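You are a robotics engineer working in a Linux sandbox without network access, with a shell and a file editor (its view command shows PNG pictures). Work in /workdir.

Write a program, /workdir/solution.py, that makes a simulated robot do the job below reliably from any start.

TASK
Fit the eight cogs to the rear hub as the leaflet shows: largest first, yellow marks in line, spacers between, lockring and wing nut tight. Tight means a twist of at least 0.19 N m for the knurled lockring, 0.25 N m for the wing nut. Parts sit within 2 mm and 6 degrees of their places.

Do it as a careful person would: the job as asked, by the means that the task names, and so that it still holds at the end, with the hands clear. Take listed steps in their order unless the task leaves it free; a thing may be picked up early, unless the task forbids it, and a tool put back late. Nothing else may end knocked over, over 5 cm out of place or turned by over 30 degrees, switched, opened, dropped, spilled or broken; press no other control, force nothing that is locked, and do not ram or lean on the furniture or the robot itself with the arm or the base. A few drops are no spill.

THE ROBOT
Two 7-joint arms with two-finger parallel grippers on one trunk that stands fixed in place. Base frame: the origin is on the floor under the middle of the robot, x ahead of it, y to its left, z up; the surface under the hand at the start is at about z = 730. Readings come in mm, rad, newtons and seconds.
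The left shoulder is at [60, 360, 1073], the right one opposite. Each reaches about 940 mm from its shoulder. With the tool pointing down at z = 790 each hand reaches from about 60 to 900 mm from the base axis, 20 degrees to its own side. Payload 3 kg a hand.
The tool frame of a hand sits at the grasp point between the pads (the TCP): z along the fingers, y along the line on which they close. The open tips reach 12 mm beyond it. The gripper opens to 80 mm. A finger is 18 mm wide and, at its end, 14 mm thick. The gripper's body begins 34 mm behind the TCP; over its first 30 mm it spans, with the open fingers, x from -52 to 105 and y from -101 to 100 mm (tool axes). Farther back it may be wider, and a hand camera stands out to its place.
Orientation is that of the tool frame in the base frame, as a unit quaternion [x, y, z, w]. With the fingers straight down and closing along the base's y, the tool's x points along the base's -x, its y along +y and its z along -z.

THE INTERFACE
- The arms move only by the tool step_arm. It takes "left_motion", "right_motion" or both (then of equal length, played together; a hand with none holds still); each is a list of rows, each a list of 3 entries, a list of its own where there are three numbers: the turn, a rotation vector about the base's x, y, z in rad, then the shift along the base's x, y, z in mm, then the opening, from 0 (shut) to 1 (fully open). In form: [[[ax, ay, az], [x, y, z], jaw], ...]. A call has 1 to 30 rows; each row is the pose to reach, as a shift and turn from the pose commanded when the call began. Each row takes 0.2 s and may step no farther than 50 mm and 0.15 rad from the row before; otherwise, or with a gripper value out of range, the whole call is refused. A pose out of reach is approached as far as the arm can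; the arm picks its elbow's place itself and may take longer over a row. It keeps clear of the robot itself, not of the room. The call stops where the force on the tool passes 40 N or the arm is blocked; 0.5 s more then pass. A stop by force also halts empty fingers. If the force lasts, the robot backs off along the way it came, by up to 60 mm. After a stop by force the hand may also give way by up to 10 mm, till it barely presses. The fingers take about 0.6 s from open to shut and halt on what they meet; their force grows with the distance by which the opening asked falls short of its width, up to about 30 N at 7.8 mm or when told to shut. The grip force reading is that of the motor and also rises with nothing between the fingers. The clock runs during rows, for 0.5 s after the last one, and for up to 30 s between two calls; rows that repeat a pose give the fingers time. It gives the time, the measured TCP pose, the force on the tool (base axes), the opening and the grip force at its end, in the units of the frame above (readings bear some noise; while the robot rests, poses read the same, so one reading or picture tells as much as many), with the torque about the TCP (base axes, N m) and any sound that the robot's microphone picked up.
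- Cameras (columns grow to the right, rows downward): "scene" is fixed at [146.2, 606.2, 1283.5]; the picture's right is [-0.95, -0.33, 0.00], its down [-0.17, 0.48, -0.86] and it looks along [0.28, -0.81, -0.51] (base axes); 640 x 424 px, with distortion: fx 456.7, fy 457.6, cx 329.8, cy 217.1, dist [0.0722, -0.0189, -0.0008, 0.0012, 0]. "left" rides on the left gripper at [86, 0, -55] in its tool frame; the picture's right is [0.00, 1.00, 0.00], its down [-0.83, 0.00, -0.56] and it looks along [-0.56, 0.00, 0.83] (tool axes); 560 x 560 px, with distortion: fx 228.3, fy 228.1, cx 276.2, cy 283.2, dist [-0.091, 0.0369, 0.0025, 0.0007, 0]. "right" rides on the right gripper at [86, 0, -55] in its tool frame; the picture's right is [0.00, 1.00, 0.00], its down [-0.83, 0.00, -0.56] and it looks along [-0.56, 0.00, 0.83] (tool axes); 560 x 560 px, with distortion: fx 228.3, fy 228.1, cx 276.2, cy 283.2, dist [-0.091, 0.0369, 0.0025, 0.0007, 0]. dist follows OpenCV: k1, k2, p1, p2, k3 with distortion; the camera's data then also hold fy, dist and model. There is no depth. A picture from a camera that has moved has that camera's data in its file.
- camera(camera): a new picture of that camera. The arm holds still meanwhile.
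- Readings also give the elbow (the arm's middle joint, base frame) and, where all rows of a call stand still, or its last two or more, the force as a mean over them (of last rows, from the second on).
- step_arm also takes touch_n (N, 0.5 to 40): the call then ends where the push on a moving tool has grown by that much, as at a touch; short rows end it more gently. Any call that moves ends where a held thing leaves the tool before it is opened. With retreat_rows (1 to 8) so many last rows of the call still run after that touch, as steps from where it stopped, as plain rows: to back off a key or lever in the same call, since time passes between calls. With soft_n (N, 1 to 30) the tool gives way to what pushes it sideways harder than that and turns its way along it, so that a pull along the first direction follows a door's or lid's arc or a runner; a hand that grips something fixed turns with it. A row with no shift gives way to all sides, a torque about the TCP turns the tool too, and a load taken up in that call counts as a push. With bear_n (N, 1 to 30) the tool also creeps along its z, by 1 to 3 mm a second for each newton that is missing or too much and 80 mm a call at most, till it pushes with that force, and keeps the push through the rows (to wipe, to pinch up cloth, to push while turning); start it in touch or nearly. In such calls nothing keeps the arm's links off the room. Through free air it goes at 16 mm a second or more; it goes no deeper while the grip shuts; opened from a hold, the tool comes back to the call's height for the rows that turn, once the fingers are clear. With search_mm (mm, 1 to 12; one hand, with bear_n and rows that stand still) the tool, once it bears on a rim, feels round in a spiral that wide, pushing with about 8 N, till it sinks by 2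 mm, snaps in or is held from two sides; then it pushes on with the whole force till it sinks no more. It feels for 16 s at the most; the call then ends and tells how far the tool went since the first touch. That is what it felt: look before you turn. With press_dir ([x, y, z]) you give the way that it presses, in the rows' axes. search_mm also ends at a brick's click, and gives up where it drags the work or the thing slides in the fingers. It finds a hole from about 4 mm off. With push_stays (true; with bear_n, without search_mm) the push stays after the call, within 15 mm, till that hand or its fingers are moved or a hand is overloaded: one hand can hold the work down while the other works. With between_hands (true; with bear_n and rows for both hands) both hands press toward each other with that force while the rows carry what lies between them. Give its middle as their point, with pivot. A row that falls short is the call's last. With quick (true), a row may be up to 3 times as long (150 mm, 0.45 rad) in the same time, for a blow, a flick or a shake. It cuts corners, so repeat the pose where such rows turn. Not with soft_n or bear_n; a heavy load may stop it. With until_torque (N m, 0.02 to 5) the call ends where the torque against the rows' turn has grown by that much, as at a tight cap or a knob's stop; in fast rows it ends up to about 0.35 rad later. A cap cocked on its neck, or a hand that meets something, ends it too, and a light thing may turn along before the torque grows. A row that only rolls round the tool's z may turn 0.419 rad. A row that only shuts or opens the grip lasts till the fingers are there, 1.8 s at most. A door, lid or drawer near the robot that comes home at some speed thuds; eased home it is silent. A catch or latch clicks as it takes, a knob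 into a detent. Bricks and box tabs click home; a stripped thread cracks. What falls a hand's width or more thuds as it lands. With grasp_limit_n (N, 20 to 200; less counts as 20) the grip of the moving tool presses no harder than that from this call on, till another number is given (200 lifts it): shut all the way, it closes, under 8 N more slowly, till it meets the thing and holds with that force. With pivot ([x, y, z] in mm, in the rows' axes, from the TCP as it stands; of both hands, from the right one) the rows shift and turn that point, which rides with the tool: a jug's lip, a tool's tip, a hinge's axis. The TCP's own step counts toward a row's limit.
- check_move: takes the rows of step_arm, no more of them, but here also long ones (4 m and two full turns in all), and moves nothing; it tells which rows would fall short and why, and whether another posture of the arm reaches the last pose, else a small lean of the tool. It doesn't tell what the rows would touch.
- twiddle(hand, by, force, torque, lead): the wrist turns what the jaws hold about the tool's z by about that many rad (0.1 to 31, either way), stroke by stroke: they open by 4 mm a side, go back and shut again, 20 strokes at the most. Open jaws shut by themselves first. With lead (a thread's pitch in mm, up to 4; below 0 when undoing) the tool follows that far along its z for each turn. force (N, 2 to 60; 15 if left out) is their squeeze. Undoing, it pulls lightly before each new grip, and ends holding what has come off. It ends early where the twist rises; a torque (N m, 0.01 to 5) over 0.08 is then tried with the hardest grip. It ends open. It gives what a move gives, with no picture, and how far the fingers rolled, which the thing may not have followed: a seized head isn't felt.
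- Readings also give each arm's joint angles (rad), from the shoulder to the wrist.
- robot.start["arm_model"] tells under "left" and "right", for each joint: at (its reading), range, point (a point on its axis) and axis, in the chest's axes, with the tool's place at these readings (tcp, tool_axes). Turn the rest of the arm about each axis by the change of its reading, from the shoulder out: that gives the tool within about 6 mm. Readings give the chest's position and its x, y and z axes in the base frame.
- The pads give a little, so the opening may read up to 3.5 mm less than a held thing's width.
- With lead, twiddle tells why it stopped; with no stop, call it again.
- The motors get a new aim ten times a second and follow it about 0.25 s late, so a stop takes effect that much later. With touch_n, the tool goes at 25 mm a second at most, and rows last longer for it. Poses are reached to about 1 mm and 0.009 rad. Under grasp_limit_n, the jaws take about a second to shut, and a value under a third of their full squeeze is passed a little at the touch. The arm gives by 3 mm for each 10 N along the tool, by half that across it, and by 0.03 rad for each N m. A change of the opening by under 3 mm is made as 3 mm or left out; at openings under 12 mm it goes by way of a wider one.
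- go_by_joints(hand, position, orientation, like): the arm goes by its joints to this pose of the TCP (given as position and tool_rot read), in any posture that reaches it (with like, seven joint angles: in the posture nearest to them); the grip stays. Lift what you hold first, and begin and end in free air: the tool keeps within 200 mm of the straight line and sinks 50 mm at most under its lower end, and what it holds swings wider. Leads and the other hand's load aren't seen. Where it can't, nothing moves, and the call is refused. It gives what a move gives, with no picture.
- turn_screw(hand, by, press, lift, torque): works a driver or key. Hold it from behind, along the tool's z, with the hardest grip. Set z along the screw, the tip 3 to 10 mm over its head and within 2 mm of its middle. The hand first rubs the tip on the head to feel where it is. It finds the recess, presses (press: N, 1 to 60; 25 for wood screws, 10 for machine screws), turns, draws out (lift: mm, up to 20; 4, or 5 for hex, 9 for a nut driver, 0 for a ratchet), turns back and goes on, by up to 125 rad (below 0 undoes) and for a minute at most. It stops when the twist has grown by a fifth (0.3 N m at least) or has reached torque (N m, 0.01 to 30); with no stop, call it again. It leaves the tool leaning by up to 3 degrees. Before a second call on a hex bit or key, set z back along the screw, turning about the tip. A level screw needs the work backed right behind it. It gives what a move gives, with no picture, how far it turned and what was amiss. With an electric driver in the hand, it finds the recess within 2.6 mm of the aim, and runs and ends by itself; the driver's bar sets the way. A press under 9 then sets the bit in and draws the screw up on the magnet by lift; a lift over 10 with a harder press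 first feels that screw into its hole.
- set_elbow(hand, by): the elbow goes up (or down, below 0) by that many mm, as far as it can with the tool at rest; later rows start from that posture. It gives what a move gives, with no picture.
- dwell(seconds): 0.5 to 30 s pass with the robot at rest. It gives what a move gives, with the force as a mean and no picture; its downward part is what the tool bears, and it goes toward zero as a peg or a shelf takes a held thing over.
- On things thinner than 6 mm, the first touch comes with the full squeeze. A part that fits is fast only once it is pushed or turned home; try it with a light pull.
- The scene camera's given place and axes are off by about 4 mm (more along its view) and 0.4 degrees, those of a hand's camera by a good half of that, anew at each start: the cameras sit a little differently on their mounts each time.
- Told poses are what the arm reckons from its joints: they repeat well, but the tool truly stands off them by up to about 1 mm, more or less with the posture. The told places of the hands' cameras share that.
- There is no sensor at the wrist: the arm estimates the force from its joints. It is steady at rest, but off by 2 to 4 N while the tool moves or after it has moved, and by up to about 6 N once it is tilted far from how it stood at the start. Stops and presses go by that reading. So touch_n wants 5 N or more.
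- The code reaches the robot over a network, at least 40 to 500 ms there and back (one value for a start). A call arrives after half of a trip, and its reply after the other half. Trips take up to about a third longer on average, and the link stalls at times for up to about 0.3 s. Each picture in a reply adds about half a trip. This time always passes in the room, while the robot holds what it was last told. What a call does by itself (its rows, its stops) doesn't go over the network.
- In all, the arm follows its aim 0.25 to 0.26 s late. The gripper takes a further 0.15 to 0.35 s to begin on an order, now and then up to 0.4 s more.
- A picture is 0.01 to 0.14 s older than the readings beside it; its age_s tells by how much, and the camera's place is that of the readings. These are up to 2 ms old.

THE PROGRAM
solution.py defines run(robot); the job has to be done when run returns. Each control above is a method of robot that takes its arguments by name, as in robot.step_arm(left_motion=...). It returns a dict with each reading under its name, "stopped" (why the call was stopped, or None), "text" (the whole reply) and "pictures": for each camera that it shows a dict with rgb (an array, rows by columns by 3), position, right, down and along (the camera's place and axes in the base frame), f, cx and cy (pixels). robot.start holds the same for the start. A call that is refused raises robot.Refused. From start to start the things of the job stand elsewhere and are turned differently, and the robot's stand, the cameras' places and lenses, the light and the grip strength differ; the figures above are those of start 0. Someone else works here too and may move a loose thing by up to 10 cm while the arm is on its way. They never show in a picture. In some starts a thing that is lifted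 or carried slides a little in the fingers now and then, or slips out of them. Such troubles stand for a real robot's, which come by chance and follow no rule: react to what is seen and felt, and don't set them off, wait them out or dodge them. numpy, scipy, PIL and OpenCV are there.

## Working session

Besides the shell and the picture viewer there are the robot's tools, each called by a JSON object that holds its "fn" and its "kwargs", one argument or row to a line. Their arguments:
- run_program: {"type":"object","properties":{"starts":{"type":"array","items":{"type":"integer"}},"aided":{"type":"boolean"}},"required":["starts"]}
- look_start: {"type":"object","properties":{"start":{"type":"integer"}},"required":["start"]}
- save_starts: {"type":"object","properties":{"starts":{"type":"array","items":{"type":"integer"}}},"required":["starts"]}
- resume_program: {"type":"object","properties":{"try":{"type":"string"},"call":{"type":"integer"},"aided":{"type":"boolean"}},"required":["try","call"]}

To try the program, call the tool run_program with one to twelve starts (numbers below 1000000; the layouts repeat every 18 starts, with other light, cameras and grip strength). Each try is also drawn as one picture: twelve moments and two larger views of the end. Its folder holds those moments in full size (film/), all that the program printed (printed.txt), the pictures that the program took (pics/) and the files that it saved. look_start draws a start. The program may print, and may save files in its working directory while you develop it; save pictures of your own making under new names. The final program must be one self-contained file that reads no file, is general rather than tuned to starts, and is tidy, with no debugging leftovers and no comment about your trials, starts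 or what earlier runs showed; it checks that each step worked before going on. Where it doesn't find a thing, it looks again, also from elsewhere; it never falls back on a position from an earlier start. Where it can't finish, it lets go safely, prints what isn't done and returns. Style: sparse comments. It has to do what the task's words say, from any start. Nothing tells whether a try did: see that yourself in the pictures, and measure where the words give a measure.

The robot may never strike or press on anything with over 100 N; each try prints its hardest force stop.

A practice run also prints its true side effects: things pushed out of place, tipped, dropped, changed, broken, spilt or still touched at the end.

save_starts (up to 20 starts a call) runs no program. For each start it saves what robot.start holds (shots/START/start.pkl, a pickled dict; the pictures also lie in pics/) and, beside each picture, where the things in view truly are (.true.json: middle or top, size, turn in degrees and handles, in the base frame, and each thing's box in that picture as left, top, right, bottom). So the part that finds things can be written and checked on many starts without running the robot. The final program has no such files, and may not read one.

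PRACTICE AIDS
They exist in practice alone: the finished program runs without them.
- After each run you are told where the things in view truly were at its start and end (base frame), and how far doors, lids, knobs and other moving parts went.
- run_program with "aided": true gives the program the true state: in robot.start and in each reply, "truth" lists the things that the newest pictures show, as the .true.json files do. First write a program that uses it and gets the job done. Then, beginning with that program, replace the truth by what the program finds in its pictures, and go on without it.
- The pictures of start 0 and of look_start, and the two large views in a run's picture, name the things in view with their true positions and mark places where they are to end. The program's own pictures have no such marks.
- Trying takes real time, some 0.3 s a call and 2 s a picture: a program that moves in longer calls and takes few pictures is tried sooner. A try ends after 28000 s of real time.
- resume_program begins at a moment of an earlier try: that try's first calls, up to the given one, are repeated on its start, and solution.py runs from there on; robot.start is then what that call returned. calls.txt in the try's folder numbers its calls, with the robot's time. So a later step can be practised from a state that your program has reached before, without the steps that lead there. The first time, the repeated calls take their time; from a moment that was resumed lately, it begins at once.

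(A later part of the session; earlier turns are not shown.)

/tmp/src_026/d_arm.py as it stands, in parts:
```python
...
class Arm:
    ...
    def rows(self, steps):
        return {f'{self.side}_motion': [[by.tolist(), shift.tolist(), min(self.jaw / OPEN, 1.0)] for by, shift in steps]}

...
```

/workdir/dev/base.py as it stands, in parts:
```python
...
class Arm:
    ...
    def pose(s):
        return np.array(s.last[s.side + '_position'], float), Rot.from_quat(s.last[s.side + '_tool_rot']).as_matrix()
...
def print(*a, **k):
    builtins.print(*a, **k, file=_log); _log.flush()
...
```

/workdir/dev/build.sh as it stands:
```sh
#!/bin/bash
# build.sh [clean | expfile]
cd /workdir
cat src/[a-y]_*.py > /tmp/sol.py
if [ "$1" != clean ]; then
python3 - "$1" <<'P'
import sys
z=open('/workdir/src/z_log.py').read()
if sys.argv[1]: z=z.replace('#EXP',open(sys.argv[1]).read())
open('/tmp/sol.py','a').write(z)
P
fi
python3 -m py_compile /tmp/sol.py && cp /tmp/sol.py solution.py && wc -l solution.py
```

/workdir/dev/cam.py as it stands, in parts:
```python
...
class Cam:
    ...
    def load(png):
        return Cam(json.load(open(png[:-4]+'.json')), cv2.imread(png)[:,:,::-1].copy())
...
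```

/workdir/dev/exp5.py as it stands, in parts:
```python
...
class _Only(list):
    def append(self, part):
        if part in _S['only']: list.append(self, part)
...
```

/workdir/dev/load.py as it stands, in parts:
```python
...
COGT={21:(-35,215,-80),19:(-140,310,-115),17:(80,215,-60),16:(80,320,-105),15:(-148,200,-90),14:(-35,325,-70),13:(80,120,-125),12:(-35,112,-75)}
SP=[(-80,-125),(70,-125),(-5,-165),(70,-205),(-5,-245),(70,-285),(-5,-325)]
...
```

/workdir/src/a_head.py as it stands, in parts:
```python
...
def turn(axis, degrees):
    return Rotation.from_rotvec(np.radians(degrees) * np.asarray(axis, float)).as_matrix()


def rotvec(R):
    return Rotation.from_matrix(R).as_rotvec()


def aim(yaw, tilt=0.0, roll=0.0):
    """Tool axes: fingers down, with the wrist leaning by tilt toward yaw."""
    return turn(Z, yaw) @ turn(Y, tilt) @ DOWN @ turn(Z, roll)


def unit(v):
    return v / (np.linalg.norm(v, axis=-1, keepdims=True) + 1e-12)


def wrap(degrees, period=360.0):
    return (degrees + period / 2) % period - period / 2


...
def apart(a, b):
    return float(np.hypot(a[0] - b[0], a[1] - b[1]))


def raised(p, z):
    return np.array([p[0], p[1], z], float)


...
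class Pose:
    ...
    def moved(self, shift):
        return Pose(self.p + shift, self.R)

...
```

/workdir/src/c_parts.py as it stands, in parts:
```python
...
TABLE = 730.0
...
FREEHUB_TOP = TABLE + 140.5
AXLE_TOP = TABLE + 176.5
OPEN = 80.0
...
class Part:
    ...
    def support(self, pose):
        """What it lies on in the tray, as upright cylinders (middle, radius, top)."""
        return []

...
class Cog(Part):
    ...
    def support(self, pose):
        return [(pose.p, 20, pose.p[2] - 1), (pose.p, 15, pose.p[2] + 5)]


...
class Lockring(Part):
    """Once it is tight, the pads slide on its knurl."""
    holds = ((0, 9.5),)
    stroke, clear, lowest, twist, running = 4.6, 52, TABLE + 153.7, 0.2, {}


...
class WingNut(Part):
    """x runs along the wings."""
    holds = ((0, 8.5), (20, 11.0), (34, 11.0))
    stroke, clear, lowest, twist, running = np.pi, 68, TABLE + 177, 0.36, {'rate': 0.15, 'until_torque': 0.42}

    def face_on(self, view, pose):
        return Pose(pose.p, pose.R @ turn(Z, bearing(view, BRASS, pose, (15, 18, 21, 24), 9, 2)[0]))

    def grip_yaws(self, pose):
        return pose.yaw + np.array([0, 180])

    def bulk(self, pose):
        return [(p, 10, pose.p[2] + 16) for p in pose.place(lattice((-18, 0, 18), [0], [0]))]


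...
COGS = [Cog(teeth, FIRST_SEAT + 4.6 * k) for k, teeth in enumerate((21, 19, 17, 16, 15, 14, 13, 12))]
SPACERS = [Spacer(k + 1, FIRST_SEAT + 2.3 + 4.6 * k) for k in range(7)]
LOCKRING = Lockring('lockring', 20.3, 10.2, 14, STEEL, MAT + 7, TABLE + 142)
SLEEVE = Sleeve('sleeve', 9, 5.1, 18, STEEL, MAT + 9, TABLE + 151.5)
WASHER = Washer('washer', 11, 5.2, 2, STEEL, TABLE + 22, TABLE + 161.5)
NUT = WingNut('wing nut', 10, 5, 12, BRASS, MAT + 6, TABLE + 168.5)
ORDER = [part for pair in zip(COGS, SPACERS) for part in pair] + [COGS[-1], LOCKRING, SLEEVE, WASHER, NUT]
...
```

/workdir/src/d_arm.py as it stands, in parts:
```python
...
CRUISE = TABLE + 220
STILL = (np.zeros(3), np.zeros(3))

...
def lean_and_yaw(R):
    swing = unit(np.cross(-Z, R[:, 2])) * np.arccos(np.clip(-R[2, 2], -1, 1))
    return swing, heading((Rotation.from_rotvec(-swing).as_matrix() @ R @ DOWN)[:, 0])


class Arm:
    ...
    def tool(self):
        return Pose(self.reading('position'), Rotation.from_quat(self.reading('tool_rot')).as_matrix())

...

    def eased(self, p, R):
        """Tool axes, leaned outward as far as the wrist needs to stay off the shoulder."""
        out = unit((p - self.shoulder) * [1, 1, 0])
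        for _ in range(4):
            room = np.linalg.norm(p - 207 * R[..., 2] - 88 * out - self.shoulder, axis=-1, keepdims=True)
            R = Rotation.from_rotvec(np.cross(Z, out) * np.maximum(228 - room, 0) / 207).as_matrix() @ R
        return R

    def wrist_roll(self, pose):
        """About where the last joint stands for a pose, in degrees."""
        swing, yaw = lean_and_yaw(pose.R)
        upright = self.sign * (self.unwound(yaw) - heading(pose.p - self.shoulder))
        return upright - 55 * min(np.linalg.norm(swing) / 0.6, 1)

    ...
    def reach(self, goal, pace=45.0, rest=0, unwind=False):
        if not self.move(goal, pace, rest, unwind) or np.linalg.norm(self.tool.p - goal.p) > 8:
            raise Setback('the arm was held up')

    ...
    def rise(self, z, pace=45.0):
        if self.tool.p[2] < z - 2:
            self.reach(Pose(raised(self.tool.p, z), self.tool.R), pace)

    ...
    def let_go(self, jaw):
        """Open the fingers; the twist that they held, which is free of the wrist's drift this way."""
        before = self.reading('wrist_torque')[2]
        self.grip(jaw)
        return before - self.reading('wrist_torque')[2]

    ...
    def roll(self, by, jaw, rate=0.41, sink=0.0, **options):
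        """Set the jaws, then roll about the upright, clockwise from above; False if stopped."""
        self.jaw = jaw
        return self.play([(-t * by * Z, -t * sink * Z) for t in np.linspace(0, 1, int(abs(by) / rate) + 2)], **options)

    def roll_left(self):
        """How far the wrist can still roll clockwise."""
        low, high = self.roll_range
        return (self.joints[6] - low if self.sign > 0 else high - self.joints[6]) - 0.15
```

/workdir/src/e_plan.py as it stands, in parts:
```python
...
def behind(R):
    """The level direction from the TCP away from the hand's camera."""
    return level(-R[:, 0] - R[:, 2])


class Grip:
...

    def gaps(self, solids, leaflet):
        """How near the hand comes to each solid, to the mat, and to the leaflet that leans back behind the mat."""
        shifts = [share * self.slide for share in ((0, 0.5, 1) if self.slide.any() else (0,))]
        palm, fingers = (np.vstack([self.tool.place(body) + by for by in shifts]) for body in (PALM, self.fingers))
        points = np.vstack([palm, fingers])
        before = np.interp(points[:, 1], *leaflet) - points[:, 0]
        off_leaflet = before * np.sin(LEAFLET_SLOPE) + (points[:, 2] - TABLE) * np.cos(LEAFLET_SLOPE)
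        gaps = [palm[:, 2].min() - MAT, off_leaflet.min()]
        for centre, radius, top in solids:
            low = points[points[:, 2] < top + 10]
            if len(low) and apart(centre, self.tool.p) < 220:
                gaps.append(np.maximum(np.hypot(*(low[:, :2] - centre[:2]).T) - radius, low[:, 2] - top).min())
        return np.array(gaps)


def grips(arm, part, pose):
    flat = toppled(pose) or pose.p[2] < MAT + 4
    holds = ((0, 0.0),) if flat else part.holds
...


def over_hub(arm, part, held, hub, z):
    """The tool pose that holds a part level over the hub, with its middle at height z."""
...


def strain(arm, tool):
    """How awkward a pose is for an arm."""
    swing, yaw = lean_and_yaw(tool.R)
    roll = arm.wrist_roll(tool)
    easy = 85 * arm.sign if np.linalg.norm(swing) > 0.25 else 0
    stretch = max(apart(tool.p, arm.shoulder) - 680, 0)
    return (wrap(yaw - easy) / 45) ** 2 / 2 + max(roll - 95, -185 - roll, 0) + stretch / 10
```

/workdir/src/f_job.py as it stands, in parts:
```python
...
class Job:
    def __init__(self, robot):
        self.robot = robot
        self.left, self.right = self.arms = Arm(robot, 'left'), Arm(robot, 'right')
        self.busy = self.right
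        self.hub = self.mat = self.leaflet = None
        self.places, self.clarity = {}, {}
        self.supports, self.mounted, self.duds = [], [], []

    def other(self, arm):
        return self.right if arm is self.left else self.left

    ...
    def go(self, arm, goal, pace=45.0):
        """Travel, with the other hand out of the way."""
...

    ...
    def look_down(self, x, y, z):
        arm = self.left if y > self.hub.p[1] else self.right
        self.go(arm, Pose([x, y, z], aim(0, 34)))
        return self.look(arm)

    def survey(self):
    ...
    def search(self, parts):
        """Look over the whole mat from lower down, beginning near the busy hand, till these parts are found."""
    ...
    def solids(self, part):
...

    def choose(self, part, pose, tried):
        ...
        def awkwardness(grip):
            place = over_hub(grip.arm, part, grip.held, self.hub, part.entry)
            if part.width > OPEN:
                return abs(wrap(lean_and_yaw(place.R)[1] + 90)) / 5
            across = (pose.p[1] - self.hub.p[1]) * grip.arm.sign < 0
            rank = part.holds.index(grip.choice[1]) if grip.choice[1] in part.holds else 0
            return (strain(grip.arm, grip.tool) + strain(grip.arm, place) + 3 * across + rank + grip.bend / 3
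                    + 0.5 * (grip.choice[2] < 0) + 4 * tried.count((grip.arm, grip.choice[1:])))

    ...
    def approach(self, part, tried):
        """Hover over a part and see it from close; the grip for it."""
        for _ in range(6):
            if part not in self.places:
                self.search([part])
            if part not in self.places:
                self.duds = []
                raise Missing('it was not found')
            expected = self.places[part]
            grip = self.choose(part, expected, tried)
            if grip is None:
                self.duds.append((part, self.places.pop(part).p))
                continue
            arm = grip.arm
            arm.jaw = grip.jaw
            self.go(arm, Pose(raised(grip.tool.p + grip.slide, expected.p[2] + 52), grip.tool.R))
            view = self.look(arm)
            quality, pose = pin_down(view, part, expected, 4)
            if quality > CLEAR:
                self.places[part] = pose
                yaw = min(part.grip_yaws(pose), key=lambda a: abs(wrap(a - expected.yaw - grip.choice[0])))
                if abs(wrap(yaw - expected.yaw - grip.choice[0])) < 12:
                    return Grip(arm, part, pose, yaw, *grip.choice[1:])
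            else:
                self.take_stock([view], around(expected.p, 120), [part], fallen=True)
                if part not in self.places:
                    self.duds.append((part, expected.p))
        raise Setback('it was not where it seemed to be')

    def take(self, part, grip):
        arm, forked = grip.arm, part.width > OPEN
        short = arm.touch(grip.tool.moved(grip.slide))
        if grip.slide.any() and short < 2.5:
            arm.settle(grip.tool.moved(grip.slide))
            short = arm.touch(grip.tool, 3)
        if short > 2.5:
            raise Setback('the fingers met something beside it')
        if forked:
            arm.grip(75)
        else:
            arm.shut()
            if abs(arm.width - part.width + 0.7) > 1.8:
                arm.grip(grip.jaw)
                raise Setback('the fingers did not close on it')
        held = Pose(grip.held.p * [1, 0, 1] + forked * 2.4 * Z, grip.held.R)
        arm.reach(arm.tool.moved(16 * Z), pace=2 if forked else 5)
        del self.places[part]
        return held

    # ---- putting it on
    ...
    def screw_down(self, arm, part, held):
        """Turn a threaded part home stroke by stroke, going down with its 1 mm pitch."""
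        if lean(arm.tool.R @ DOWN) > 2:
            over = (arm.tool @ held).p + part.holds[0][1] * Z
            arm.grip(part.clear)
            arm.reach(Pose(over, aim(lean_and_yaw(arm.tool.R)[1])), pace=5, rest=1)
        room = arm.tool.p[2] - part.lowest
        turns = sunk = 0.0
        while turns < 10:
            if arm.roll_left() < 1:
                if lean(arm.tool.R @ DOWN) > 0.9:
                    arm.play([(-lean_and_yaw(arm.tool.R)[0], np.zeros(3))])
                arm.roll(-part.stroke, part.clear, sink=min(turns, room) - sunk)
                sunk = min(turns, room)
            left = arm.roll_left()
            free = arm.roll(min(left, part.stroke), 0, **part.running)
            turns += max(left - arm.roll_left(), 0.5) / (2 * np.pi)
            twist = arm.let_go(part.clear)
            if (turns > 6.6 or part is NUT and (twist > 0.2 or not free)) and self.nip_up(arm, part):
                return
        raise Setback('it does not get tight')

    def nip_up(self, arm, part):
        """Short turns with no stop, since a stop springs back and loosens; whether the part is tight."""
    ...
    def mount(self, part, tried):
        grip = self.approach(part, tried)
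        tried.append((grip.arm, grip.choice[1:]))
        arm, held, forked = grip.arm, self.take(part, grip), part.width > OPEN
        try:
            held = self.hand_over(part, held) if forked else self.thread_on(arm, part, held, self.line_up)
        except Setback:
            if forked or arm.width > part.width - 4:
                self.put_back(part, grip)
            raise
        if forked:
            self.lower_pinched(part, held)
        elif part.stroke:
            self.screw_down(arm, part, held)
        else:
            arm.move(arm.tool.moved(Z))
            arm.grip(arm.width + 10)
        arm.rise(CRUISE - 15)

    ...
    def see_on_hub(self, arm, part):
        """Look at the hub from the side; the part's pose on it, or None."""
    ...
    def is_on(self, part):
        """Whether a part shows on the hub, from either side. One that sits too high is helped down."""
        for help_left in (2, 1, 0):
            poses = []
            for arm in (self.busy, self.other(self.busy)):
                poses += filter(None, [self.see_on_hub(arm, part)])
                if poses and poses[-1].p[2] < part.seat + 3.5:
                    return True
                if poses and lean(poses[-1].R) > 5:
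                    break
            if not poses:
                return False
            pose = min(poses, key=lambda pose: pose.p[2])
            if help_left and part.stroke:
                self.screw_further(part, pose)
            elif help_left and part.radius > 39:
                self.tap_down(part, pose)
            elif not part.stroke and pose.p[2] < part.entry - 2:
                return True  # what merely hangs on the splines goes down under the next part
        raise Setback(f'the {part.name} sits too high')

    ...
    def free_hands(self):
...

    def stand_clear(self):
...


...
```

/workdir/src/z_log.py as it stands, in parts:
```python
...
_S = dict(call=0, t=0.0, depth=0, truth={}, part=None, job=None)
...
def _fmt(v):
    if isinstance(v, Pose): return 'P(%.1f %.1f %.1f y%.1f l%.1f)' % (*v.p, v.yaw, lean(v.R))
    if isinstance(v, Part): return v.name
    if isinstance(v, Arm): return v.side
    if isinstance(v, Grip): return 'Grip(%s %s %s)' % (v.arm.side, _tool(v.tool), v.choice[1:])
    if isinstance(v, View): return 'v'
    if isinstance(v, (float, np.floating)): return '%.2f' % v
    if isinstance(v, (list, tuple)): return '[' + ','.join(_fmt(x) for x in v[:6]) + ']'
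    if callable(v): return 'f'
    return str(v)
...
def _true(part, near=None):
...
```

```bash
cd /workdir; for d in runs/*_start{7,25,43,61,79}; do [ -f $d/log.txt ] && { echo $d; awk '/=========/{p=$0} p~/sleeve/ && /(< approach|pin )/' $d/log.txt | head -3; }; done 2>/dev/null; cat > /tmp/r2.py <<'E'
exec(open('/workdir/dev/load.py').read())
import re
sh={'right':np.array([60,-360,1073.]),'left':np.array([60,360,1073.])}
def room(s,p,R):
    out=unit((p-sh[s])*[1,1,0]); return np.linalg.norm(p-207*R[:,2]-88*out-sh[s])
rs=[]
for f in glob.glob('/workdir/runs/0[23][0789]*/log.txt'):
    for l in open(f):
        m=re.search(r'\. ([lr]) step +\d+ (\S+) (\S+) (\S+) y(\S+) t(\S+)',l)
        if m:
            s={'l':'left','r':'right'}[m[1]]; v=list(map(float,m.groups()[1:]))
            if v[4]<50: rs.append((room(s,np.array(v[:3]),aim(v[3],v[4])),s,v,f.split('/')[-2]))
rs.sort(key=lambda r:-r[0]); seen=set()
for r in rs:
    k=(r[3],r[1])
    if k not in seen and r[0]>630: seen.add(k); print(r)
E
python3 /tmp/r2.py
```

```text
runs/021_start7
  29.0 #18    pin sleeve 0.00 P(662.5 -36.8 748.0 y0.0 l0.0) true [([668.0, -93.0, 748.0], -72.0, 0)]
  41.0 #24    pin sleeve 0.01 P(568.9 42.1 739.0 y-0.0 l0.0) true [([668.0, -93.0, 748.0], -72.0, 0)]
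  68.3 #40    pin sleeve 0.80 P(667.6 -93.1 748.0 y0.0 l0.0) true [([668.0, -93.0, 748.0], -72.0, 0)]
runs/022_start7
  27.5 #18    pin sleeve 0.75 P(657.7 -39.6 748.0 y-0.0 l0.0) true [([658.0, -40.0, 748.0], -79.0, 0)]
  27.5 #18   < approach Grip(right 659.1 -40.0 758.0 y-15.0 t34.0 ((34, 10.0), 0)) cpu 0.3
runs/023_start7
  28.7 #18    pin sleeve 0.76 P(657.8 -39.6 748.0 y0.0 l0.0) true [([658.0, -40.0, 748.0], -79.0, 0)]
  28.7 #18   < approach Grip(right 659.2 -40.0 758.0 y-15.0 t34.0 ((34, 10.0), 0)) cpu 0.3
runs/024_start7
  29.0 #18    pin sleeve 0.77 P(658.0 -39.5 748.0 y-0.0 l0.0) true [([658.0, -40.0, 748.0], -79.0, 0)]
  29.0 #18   < approach Grip(right 659.3 -39.9 758.0 y-15.0 t34.0 ((34, 10.0), 0)) cpu 0.3
runs/029_start7
 173.1 #74    pin sleeve 0.76 P(657.6 -39.4 748.0 y0.0 l0.0) true [([658.0, -40.0, 748.0], -79.0, 0)]
 173.1 #74   < approach Grip(right 659.0 -39.8 758.0 y-15.0 t34.0 ((34, 10.0), 0)) cpu 0.3
runs/028_start61
runs/030_start79
(np.float64(709.1756391085974), 'right', [656.3, -39.5, 810.9, 30.0, 33.6], '030_start79')
(np.float64(694.7410615499107), 'left', [629.9, -15.4, 930.8, -0.1, 34.0], '027_start42')
(np.float64(694.4253717868687), 'left', [629.6, -15.1, 929.1, -0.0, 34.1], '030_start78')
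(np.float64(693.8647634292807), 'left', [628.9, -15.0, 930.0, 0.2, 34.2], '029_start6')
(np.float64(693.7479616411505), 'right', [658.7, -39.6, 758.2, -14.9, 33.5], '029_start7')
(np.float64(693.3513696288283), 'left', [629.5, -14.0, 930.4, 0.0, 33.9], '028_start60')
(np.float64(679.6373519251878), 'left', [561.7, -31.5, 757.6, -30.1, 34.3], '028_start64')
(np.float64(678.3510134085266), 'left', [579.8, -65.1, 929.8, -0.4, 34.1], '027_start53')
(np.float64(672.3431037426992), 'left', [629.8, 34.0, 929.6, -0.1, 34.1], '028_start70')
(np.float64(671.3340227789814), 'left', [629.0, 34.7, 929.9, -0.1, 34.1], '027_start52')
(np.float64(670.7225830488992), 'left', [561.2, -31.1, 758.0, -15.0, 33.8], '030_start82')
(np.float64(668.8838375855735), 'left', [564.3, -70.3, 950.1, -0.1, 33.9], '027_start41')
(np.float64(666.8865309571248), 'left', [564.1, -68.5, 930.2, -0.2, 34.0], '030_start77')
(np.float64(663.9135789478881), 'left', [562.1, -68.4, 930.6, 0.1, 33.6], '029_start5')
(np.float64(662.3610607554156), 'right', [696.9, -82.5, 757.9, -30.0, 20.0], '030_start78')
(np.float64(658.2816329161674), 'left', [535.2, -210.3, 934.7, -39.3, 0.1], '028_start59')
(np.float64(657.1060810849759), 'left', [533.6, -209.4, 933.0, -39.5, 0.3], '030_start72')
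(np.float64(651.4163521242217), 'left', [629.5, 85.4, 929.7, -0.1, 34.1], '030_start79')
(np.float64(650.6937806879632), 'left', [629.6, 85.3, 930.4, 0.0, 33.8], '029_start7')
(np.float64(649.7620659573795), 'left', [628.2, 85.0, 930.0, 0.0, 33.9], '028_start61')
(np.float64(647.4428969578937), 'right', [695.9, -80.7, 757.8, -45.1, 20.3], '028_start60')
(np.float64(641.5309726593615), 'right', [629.7, -115.3, 929.7, 0.1, 34.3], '028_start61')
(np.float64(637.8808308106836), 'left', [612.3, 79.6, 929.3, 0.4, 34.3], '029_start3')
(np.float64(637.2549562122396), 'left', [530.8, -64.3, 929.8, -0.1, 34.0], '029_start0')
```

```bash
cd /workdir; python3 - <<'E'
import pickle,numpy as np
f=pickle.load(open('dev/foot.pkl','rb'))
print(type(f), list(f)[:20])
k=list(f)[0]; v=f[k]; print(type(v), [getattr(x,'shape',x) for x in v] if isinstance(v,(tuple,list)) else v)
E
ls shots/7 shots/7/pics; python3 -c "
import json,glob
for f in glob.glob('/workdir/shots/7/pics/*scene.true.json'):
    for t in json.load(open(f)): print({k:v for k,v in t.items() if k not in('box',)})
" | cut -c1-220 | head -40; cat dev/survey.py | head -40
```

```text
<class 'dict'> [0, 2, 3, 4, 6, 8, 11, 13, 16, 17]
<class 'tuple'> [(731,), (731,)]
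shots/7:
pics
start.pkl

shots/7/pics:
000_left.json
000_left.png
000_left.true.json
000_right.json
000_right.png
000_right.true.json
000_scene.json
000_scene.png
000_scene.true.json
exec(open('/workdir/dev/load.py').read())
SL=[(309,-126),(371,99),(420,200),(653,-27),(265,-247),(578,-242),(695,-82),(658,-40),(491,113),(318,-201),(559,-31),(485,240),(516,124),(383,-237),(376,255),(395,-386),(542,93),(348,88)]
seen=set()
for f in sorted(os.listdir('runs'))[::-1]:
    n=int(f.split('start')[1])
    if f<sys.argv[1] or n in seen or not os.path.exists(f'runs/{f}/looks.pkl'): continue
    seen.add(n); L=looks(f); n%=18
    ls=[l for l in L.values() if 'survey' in l['by'] and 'find_stripe' not in l['by'] and 'search' not in l['by']]
    if len(ls)<4: continue
    V=[viewof(l) for l in ls[:4]]
    j=Job.__new__(Job); j.hub=ls[0]['hubpose']; j.places={}; j.clarity={}; j.duds=[]; j.mat=mat_area(V); H=j.hub.p[:2]
    j.take_stock(V,WORKSPACE,ORDER)
    bad=[]
    for p in ORDER:
        if p not in j.places: bad.append(p.name+' missing'); continue
        d=j.places[p].p[:2]-H
        want=[COGT[p.teeth][:2]] if p.teeth else SP if p in SPACERS else [np.array(SL[n])-H] if p is SLEEVE else [(-140,-60)] if p is WASHER else None
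        if want and min(apart(d,w) for w in want)>4: bad.append('%s at %s'%(p.name,d))
        if p.teeth and abs(wrap(j.places[p].yaw+90-COGT[p.teeth][2]))>4: bad.append('%s yaw'%p.name)
    print(f,n,'cogs %.2f'%min(j.clarity.get(p,0) for p in COGS),' '.join('%s %.2f%s'%(p.name[:4],j.clarity[p],(j.places[p].p[:2]-H).round()) for p in ORDER[15:] if p in j.places),bad)Traceback (most recent call last):
  File "<string>", line 4, in <module>
    for t in json.load(open(f)): print({k:v for k,v in t.items() if k not in('box',)})
                                                       ^^^^^^^
AttributeError: 'str' object has no attribute 'items'
```

```bash
cd /workdir; python3 - <<'E'
import json,glob,pickle,numpy as np
d=json.load(open('shots/7/pics/000_scene.true.json')); print(d.keys())
k=[k for k in d if isinstance(d[k],list)][0]
for t in d[k][:30]: print({a:b for a,b in t.items() if a not in('box',)})
f=pickle.load(open('dev/foot.pkl','rb'))
for k,(y,x) in f.items(): print(k,y[0],y[-1],x[::60])
E
```

```text
dict_keys(['time_s', 'things'])
{'name': 'twenty-one tooth cog', 'centre': [545.0, 200.0, 762.0], 'size': [87.0, 88.0, 2.0], 'yaw': -80.0, 'tilt': 0, 'foot_top_z': [761.0, 763.0]}
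{'name': 'cog spacer', 'centre': [650.0, -140.0, 756.0], 'size': [42.0, 42.0, 3.0], 'yaw': -90.0, 'tilt': 0, 'foot_top_z': [755.0, 758.0]}
{'name': 'nineteen tooth cog', 'centre': [440.0, 295.0, 762.0], 'size': [79.0, 80.0, 2.0], 'yaw': -115.0, 'tilt': 0, 'foot_top_z': [761.0, 763.0]}
{'name': 'cog spacer', 'centre': [650.0, -220.0, 756.0], 'size': [42.0, 42.0, 3.0], 'yaw': -90.0, 'tilt': 0, 'foot_top_z': [755.0, 758.0]}
{'name': 'seventeen tooth cog', 'centre': [660.0, 200.0, 762.0], 'size': [71.0, 72.0, 2.0], 'yaw': -60.0, 'tilt': 0, 'foot_top_z': [761.0, 763.0]}
{'name': 'cog spacer', 'centre': [650.0, -300.0, 756.0], 'size': [42.0, 42.0, 3.0], 'yaw': -90.0, 'tilt': 0, 'foot_top_z': [755.0, 758.0]}
{'name': 'sixteen tooth cog', 'centre': [660.0, 305.0, 762.0], 'size': [67.0, 68.0, 2.0], 'yaw': -105.0, 'tilt': 0, 'foot_top_z': [761.0, 763.0]}
{'name': 'cog spacer', 'centre': [575.0, -180.0, 756.0], 'size': [42.0, 42.0, 3.0], 'yaw': -90.0, 'tilt': 0, 'foot_top_z': [755.0, 758.0]}
{'name': 'fifteen tooth cog', 'centre': [432.0, 185.0, 762.0], 'size': [63.0, 64.0, 2.0], 'yaw': -90.0, 'tilt': 0, 'foot_top_z': [761.0, 763.0]}
{'name': 'cog spacer', 'centre': [575.0, -260.0, 756.0], 'size': [42.0, 42.0, 3.0], 'yaw': -90.0, 'tilt': 0, 'foot_top_z': [755.0, 758.0]}
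{'name': 'fourteen tooth cog', 'centre': [545.0, 310.0, 762.0], 'size': [59.0, 60.0, 2.0], 'yaw': -70.0, 'tilt': 0, 'foot_top_z': [761.0, 763.0]}
{'name': 'cog spacer', 'centre': [575.0, -340.0, 756.0], 'size': [42.0, 42.0, 3.0], 'yaw': -90.0, 'tilt': 0, 'foot_top_z': [755.0, 758.0]}
{'name': 'thirteen tooth cog', 'centre': [660.0, 105.0, 762.0], 'size': [55.0, 56.0, 2.0], 'yaw': -125.0, 'tilt': 0, 'foot_top_z': [761.0, 763.0]}
{'name': 'cog spacer', 'centre': [500.0, -140.0, 756.0], 'size': [42.0, 42.0, 3.0], 'yaw': -90.0, 'tilt': 0, 'foot_top_z': [755.0, 758.0]}
{'name': 'twelve tooth cog', 'centre': [545.0, 97.0, 762.0], 'size': [51.0, 52.0, 2.0], 'yaw': -75.0, 'tilt': 0, 'foot_top_z': [761.0, 763.0]}
{'name': 'axle sleeve', 'centre': [658.0, -40.0, 748.0], 'size': [18.0, 18.0, 18.0], 'yaw': -79.0, 'tilt': 0, 'foot_top_z': [739.0, 757.0]}
0 -530 200 [711. 710. 729. 762. 668. 668. 668. 666. 666. 666. 668. 667. 724.]
2 -429 299 [696. 763. 732. 712. 657. 658. 658. 660. 660. 662. 665. 666. 763.]
3 -379 349 [809. 809. 809. 809. 759. 755. 753. 749. 746. 744. 741. 739. 809.]
4 -429 298 [697. 761. 761. 761. 711. 652. 649. 653. 655. 658. 664. 667. 669.]
6 -480 249 [801. 851. 849. 860. 848. 805. 795. 784. 773. 763. 752. 742. 738.]
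8 -429 301 [720. 759. 759. 739. 738. 661. 670. 681. 692. 703. 714. 726. 745.]
11 -431 300 [707. 760. 760. 742. 723. 638. 639. 652. 664. 677. 690. 704. 715.]
13 -430 298 [704. 759. 759. 725. 719. 652. 660. 671. 679. 689. 698. 707. 729.]
16 -432 299 [856. 855. 854. 853. 846. 826. 810. 795. 779. 763. 747. 738. 850.]
17 -529 200 [753. 752. 810. 810. 710. 714. 719. 728. 734. 743. 752. 760. 805.]
```

```bash
cd /workdir; python3 - <<'E'
import re
p='src/d_arm.py'; s=open(p).read()
old=s[s.index("    def eased(self, p, R):"):s.index("    def wrist_roll(self, pose):")]
new='''    def outward(self, p):
        return unit((p - self.shoulder) * [1, 1, 0])

    def stretch(self, p, R):
        """How far the wrist is from the shoulder."""
        return np.linalg.norm(p - 207 * R[..., 2] - 88 * self.outward(p) - self.shoulder, axis=-1)

    def eased(self, p, R):
        """Tool axes, leaned outward as far as the wrist needs to stay off the shoulder."""
        for _ in range(4):
            lack = np.maximum(FOLDED - self.stretch(p, R), 0)[..., None]
            R = Rotation.from_rotvec(np.cross(Z, self.outward(p)) * lack / 207).as_matrix() @ R
        return R

    def drawn_in(self, pose):
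        """The pose, or the nearest one that the arm reaches with ease."""
        return pose.moved(-max(self.stretch(pose.p, pose.R) - STRETCHED + 15, 0) * self.outward(pose.p))

'''
s=s.replace(old,new).replace("STILL = (np","FOLDED, STRETCHED = 228.0, 698.0  # the wrist's least and greatest distance from the shoulder\nSTILL = (np")
open(p,'w').write(s)
p='src/e_plan.py'; s=open(p).read()
old=s[s.index("    stretch = max(apart(tool.p, arm.shoulder) - 680, 0)"):]
new='''    far = max(apart(tool.p, arm.shoulder) - 680, 0) / 10 + (max(arm.stretch(tool.p, tool.R) - STRETCHED + 20, 0) / 8) ** 2
    return (wrap(yaw - easy) / 45) ** 2 / 2 + max(roll - 95, -185 - roll, 0) + far
'''
s=s.replace(old,new); open(p,'w').write(s)
E
cat > /tmp/r3.py <<'E'
exec(open('/workdir/dev/load.py').read())
class R: start=pickle.load(open('/workdir/shots/7/start.pkl','rb'))
def scen(hub,part,pose,foot,mounted):
    j=Job(R); j.hub=Pose([*hub,FREEHUB_TOP],turn(Z,180)); j.mounted=ORDER[:mounted]; j.leaflet=(np.array([-1000,1000]),np.array([foot,foot]))
    j.supports=[s for d in SP for s in SPACERS[0].support(Pose([hub[0]+d[0],hub[1]+d[1],756.5]))]+[s for d in COGT.values() for s in COGS[0].support(Pose([hub[0]+d[0],hub[1]+d[1],762]))]
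    j.places={part:pose}; sol=j.solids(part); rows=[]
    for arm in j.arms:
        for g in grips(arm,part,pose):
            place=over_hub(arm,part,g.held,j.hub,part.entry); gp=g.gaps(sol,j.leaflet)
            c=strain(arm,g.tool)+strain(arm,place)+3*((pose.p[1]-j.hub.p[1])*arm.sign<0)+part.holds.index(g.choice[1])+g.bend/3
            rows.append((c+(np.maximum(7-gp,0)**2).sum()/5,c,arm.side,round(lean_and_yaw(g.tool.R)[1]),g.choice[1],round(gp.min(),1),round(gp[1]),round(arm.stretch(g.tool.p,g.tool.R))))
    for r in sorted(rows)[:7]: print('%.1f %.1f'%r[:2],*r[2:])
for foot in (730,760,800):
    print('foot',foot); scen((578.7,-15),SLEEVE,Pose([658,-40,748]),foot,16)
E
python3 /tmp/r3.py
```

```text
foot 730
22.5 3.3 right 30 (20, 10.0) -1.6 17 673
25.3 21.0 left 30 (34, 10.0) 3.1 3 706
26.9 7.7 left 30 (20, 10.0) -1.6 17 677
38.5 34.2 right 30 (34, 10.0) 3.1 3 722
43.0 6.9 right -15 (34, 10.0) -0.6 3 695
52.8 8.4 left 45 (34, 10.0) -4.7 -5 680
58.4 1.8 right -30 (34, 10.0) -1.1 3 675
foot 760
14.4 2.2 right -60 (50, 10.0) 0.5 4 643
16.3 1.2 right -60 (34, 10.0) -0.0 15 622
16.5 2.0 right -75 (50, 10.0) 0.7 9 603
17.2 1.0 right -75 (34, 10.0) 0.1 14 593
18.2 2.5 right -45 (50, 10.0) 0.3 0 680
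22.2 21.0 left 30 (34, 10.0) 5.0 30 706
22.5 3.3 right 30 (20, 10.0) -1.6 45 673
foot 800
9.1 2.5 right -45 (50, 10.0) 1.2 37 680
12.3 2.2 right -60 (50, 10.0) 0.5 40 643
16.3 1.2 right -60 (34, 10.0) -0.0 52 622
16.5 2.0 right -75 (50, 10.0) 0.7 45 603
17.2 1.0 right -75 (34, 10.0) 0.1 51 593
22.2 21.0 left 30 (34, 10.0) 5.0 67 706
22.5 3.3 right 30 (20, 10.0) -1.6 81 673
```

```bash
cd /workdir; python3 - <<'E'
p='src/e_plan.py'; s=open(p).read()
old=s[s.index("    far = max(apart(tool.p"):]
new='''    far = max(apart(tool.p, arm.shoulder) - 680, 0) / 10
    taut = np.interp(arm.stretch(tool.p, tool.R) - STRETCHED, (-25, -2, 3), (0, 5, 100))
    return (wrap(yaw - easy) / 45) ** 2 / 2 + max(roll - 95, -185 - roll, 0) + far + taut
'''
s=s.replace(old,new)
s=s.replace('''    def gaps(self, solids, leaflet):''','''    def likeness(self, other):
        """0 for another way of holding, 1 for the same way, 3 if from the same side too."""
        same = self.arm is other.arm and self.choice[1:] == other.choice[1:]
        return same * (3 if np.linalg.norm(rotvec(self.tool.R @ other.tool.R.T)) < 0.2 else 1)

    def gaps(self, solids, leaflet):''')
open(p,'w').write(s)
p='src/f_job.py'; s=open(p).read()
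def rep(a,b):
    global s
    assert s.count(a)==1,a
    s=s.replace(a,b)
rep("self.go(arm, Pose([x, y, z], aim(0, 34)))","self.go(arm, arm.drawn_in(Pose([x, y, z], aim(0, 34))))")
rep("4 * tried.count((grip.arm, grip.choice[1:])))","4 * sum(map(grip.likeness, tried)))")
rep('''            arm.jaw = grip.jaw
            self.go(arm, Pose(raised(grip.tool.p + grip.slide''','''            arm.jaw = grip.jaw
            tried.append(grip)
            self.go(arm, Pose(raised(grip.tool.p + grip.slide''')
rep('''                    self.duds.append((part, expected.p))
        raise''','''                    self.duds.append((part, expected.p))
            tried.pop()
        raise''')
rep('''        tried.append((grip.arm, grip.choice[1:]))
''','')
rep('''        turns = sunk = 0.0
        while turns < 10:
''','''        begun, sunk = self.turns, 0.0
        while self.turns < begun + 10:
''')
rep('''                arm.roll(-part.stroke, part.clear, sink=min(turns, room) - sunk)
                sunk = min(turns, room)
            left = arm.roll_left()
            free = arm.roll(min(left, part.stroke), 0, **part.running)
            turns += max(left - arm.roll_left(), 0.5) / (2 * np.pi)
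            twist = arm.let_go(part.clear)
            if (turns > 6.6 or part is NUT and (twist > 0.2 or not free)) and self.nip_up(arm, part):
                return
''','''                sink = min(self.turns - begun, room) - sunk
                arm.roll(-part.stroke, part.clear, sink=sink)
                sunk += sink
            left = arm.roll_left()
            free = arm.roll(min(left, part.stroke if self.turns < 5 else part.late_stroke), 0, **part.running)
            self.turns += max(left - arm.roll_left(), 0.5) / (2 * np.pi)
            twist = arm.let_go(part.clear)
            if (self.turns > 6.6 or twist > 0.2 or not free) and self.nip_up(arm, part):
                self.tight = True
                return
''')
rep('''        del self.places[part]
        return held''','''        del self.places[part]
        self.turns, self.tight = 0.0, False
        return held''')
rep('''        self.supports, self.mounted, self.duds = [], [], []
''','''        self.supports, self.mounted, self.duds = [], [], []
        self.turns, self.tight = 0.0, False  # of the part taken last
''')
rep('''                if poses and poses[-1].p[2] < part.seat + 3.5:
''','''                if poses and poses[-1].p[2] < part.seat + 3.5 and (self.tight or not part.stroke):
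''')
open(p,'w').write(s)
p='src/c_parts.py'; s=open(p).read()
rep('''    """Once it is tight, the pads slide on its knurl."""
    holds = ((0, 9.5),)
    stroke, clear, lowest, twist, running = 4.6, 52, TABLE + 153.7, 0.2, {}
''','''    """Once it is tight, the pads slide on its knurl, and off it in a long stroke."""
    holds = ((0, 9.5),)
    stroke, late_stroke, clear, lowest, twist, running = 4.6, 1.45, 52, TABLE + 153.7, 0.2, {}
''')
rep('''    stroke, clear, lowest, twist, running = np.pi, 68, TABLE + 177, 0.36, {'rate': 0.15, 'until_torque': 0.42}
''','''    stroke, late_stroke, clear, lowest, twist = np.pi, np.pi, 68, TABLE + 177, 0.36
    running = {'rate': 0.15, 'until_torque': 0.42}
''')
open(p,'w').write(s)
E
cat > dev/exp7.py <<'E'
MORE = []
def _survey_only(robot): pass
def _drops(job, n):
    rng = np.random.default_rng(100 + n)
    rings = [COGS[k] for k in rng.permutation(7)[:3] + 1] + [SPACERS[int(rng.integers(7))]]
    rings = [rings[k] for k in rng.permutation(4)]
    small = [LOCKRING, SLEEVE, WASHER, NUT][n % 4]
    for k, part in enumerate([small] + rings):
        _S['part'] = ORDER.index(part); print('=========', part.name, 'real %.0f' % (time.time() - _T0))
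        try:
            grip = job.approach(part, []); arm = grip.arm
            held = job.take(part, grip)
            start = arm.tool
            goal = over_hub(arm, part, held, job.hub, AXLE_TOP + 18 + part.height / 2)
            back = goal.moved(70 * behind(goal.R))
            if k == 4:
                job.go(arm, back)
                a = rng.uniform(0, 360)
                arm.reach(goal.moved(rng.uniform(3, 12) * turn(Z, a)[:, 0]), 15)
            else:
                t = rng.uniform(0.1, 1.25)
                p = start.p + t * (back.p - start.p) if t < 1 else back.p + (t - 1) * 3 * (goal.p - back.p)
                job.go(arm, Pose(raised(p, goal.p[2]), goal.R))
            at = (arm.tool @ held).p
            arm.grip(OPEN); arm.grip(0); arm.grip(OPEN)
            arm.rise(CRUISE)
            if k == 4:
                for a in (job.busy, job.other(job.busy)): job.see_on_hub(a, part)
            else:
                for dx, dy in ((40, -45), (40, 45)): job.look_down(at[0] + dx, at[1] + dy, CRUISE - 20)
            print('DROPPED', part.name, 'from', at - raised(job.hub.p, 0), 'now', [(np.array(c) - raised(job.hub.p, 0), y, t) for c, y, t in _true(part, raised(at, 760))])
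        except Setback as why:
            print('SKIPPED', part.name, why); job.free_hands()
def _run7(robot):
    job = Job(robot); job.survey(); _drops(job, _S['layout']); job.stand_clear()
run = _run7
E
dev/build.sh dev/exp7.py
```

```text
1601 solution.py
```

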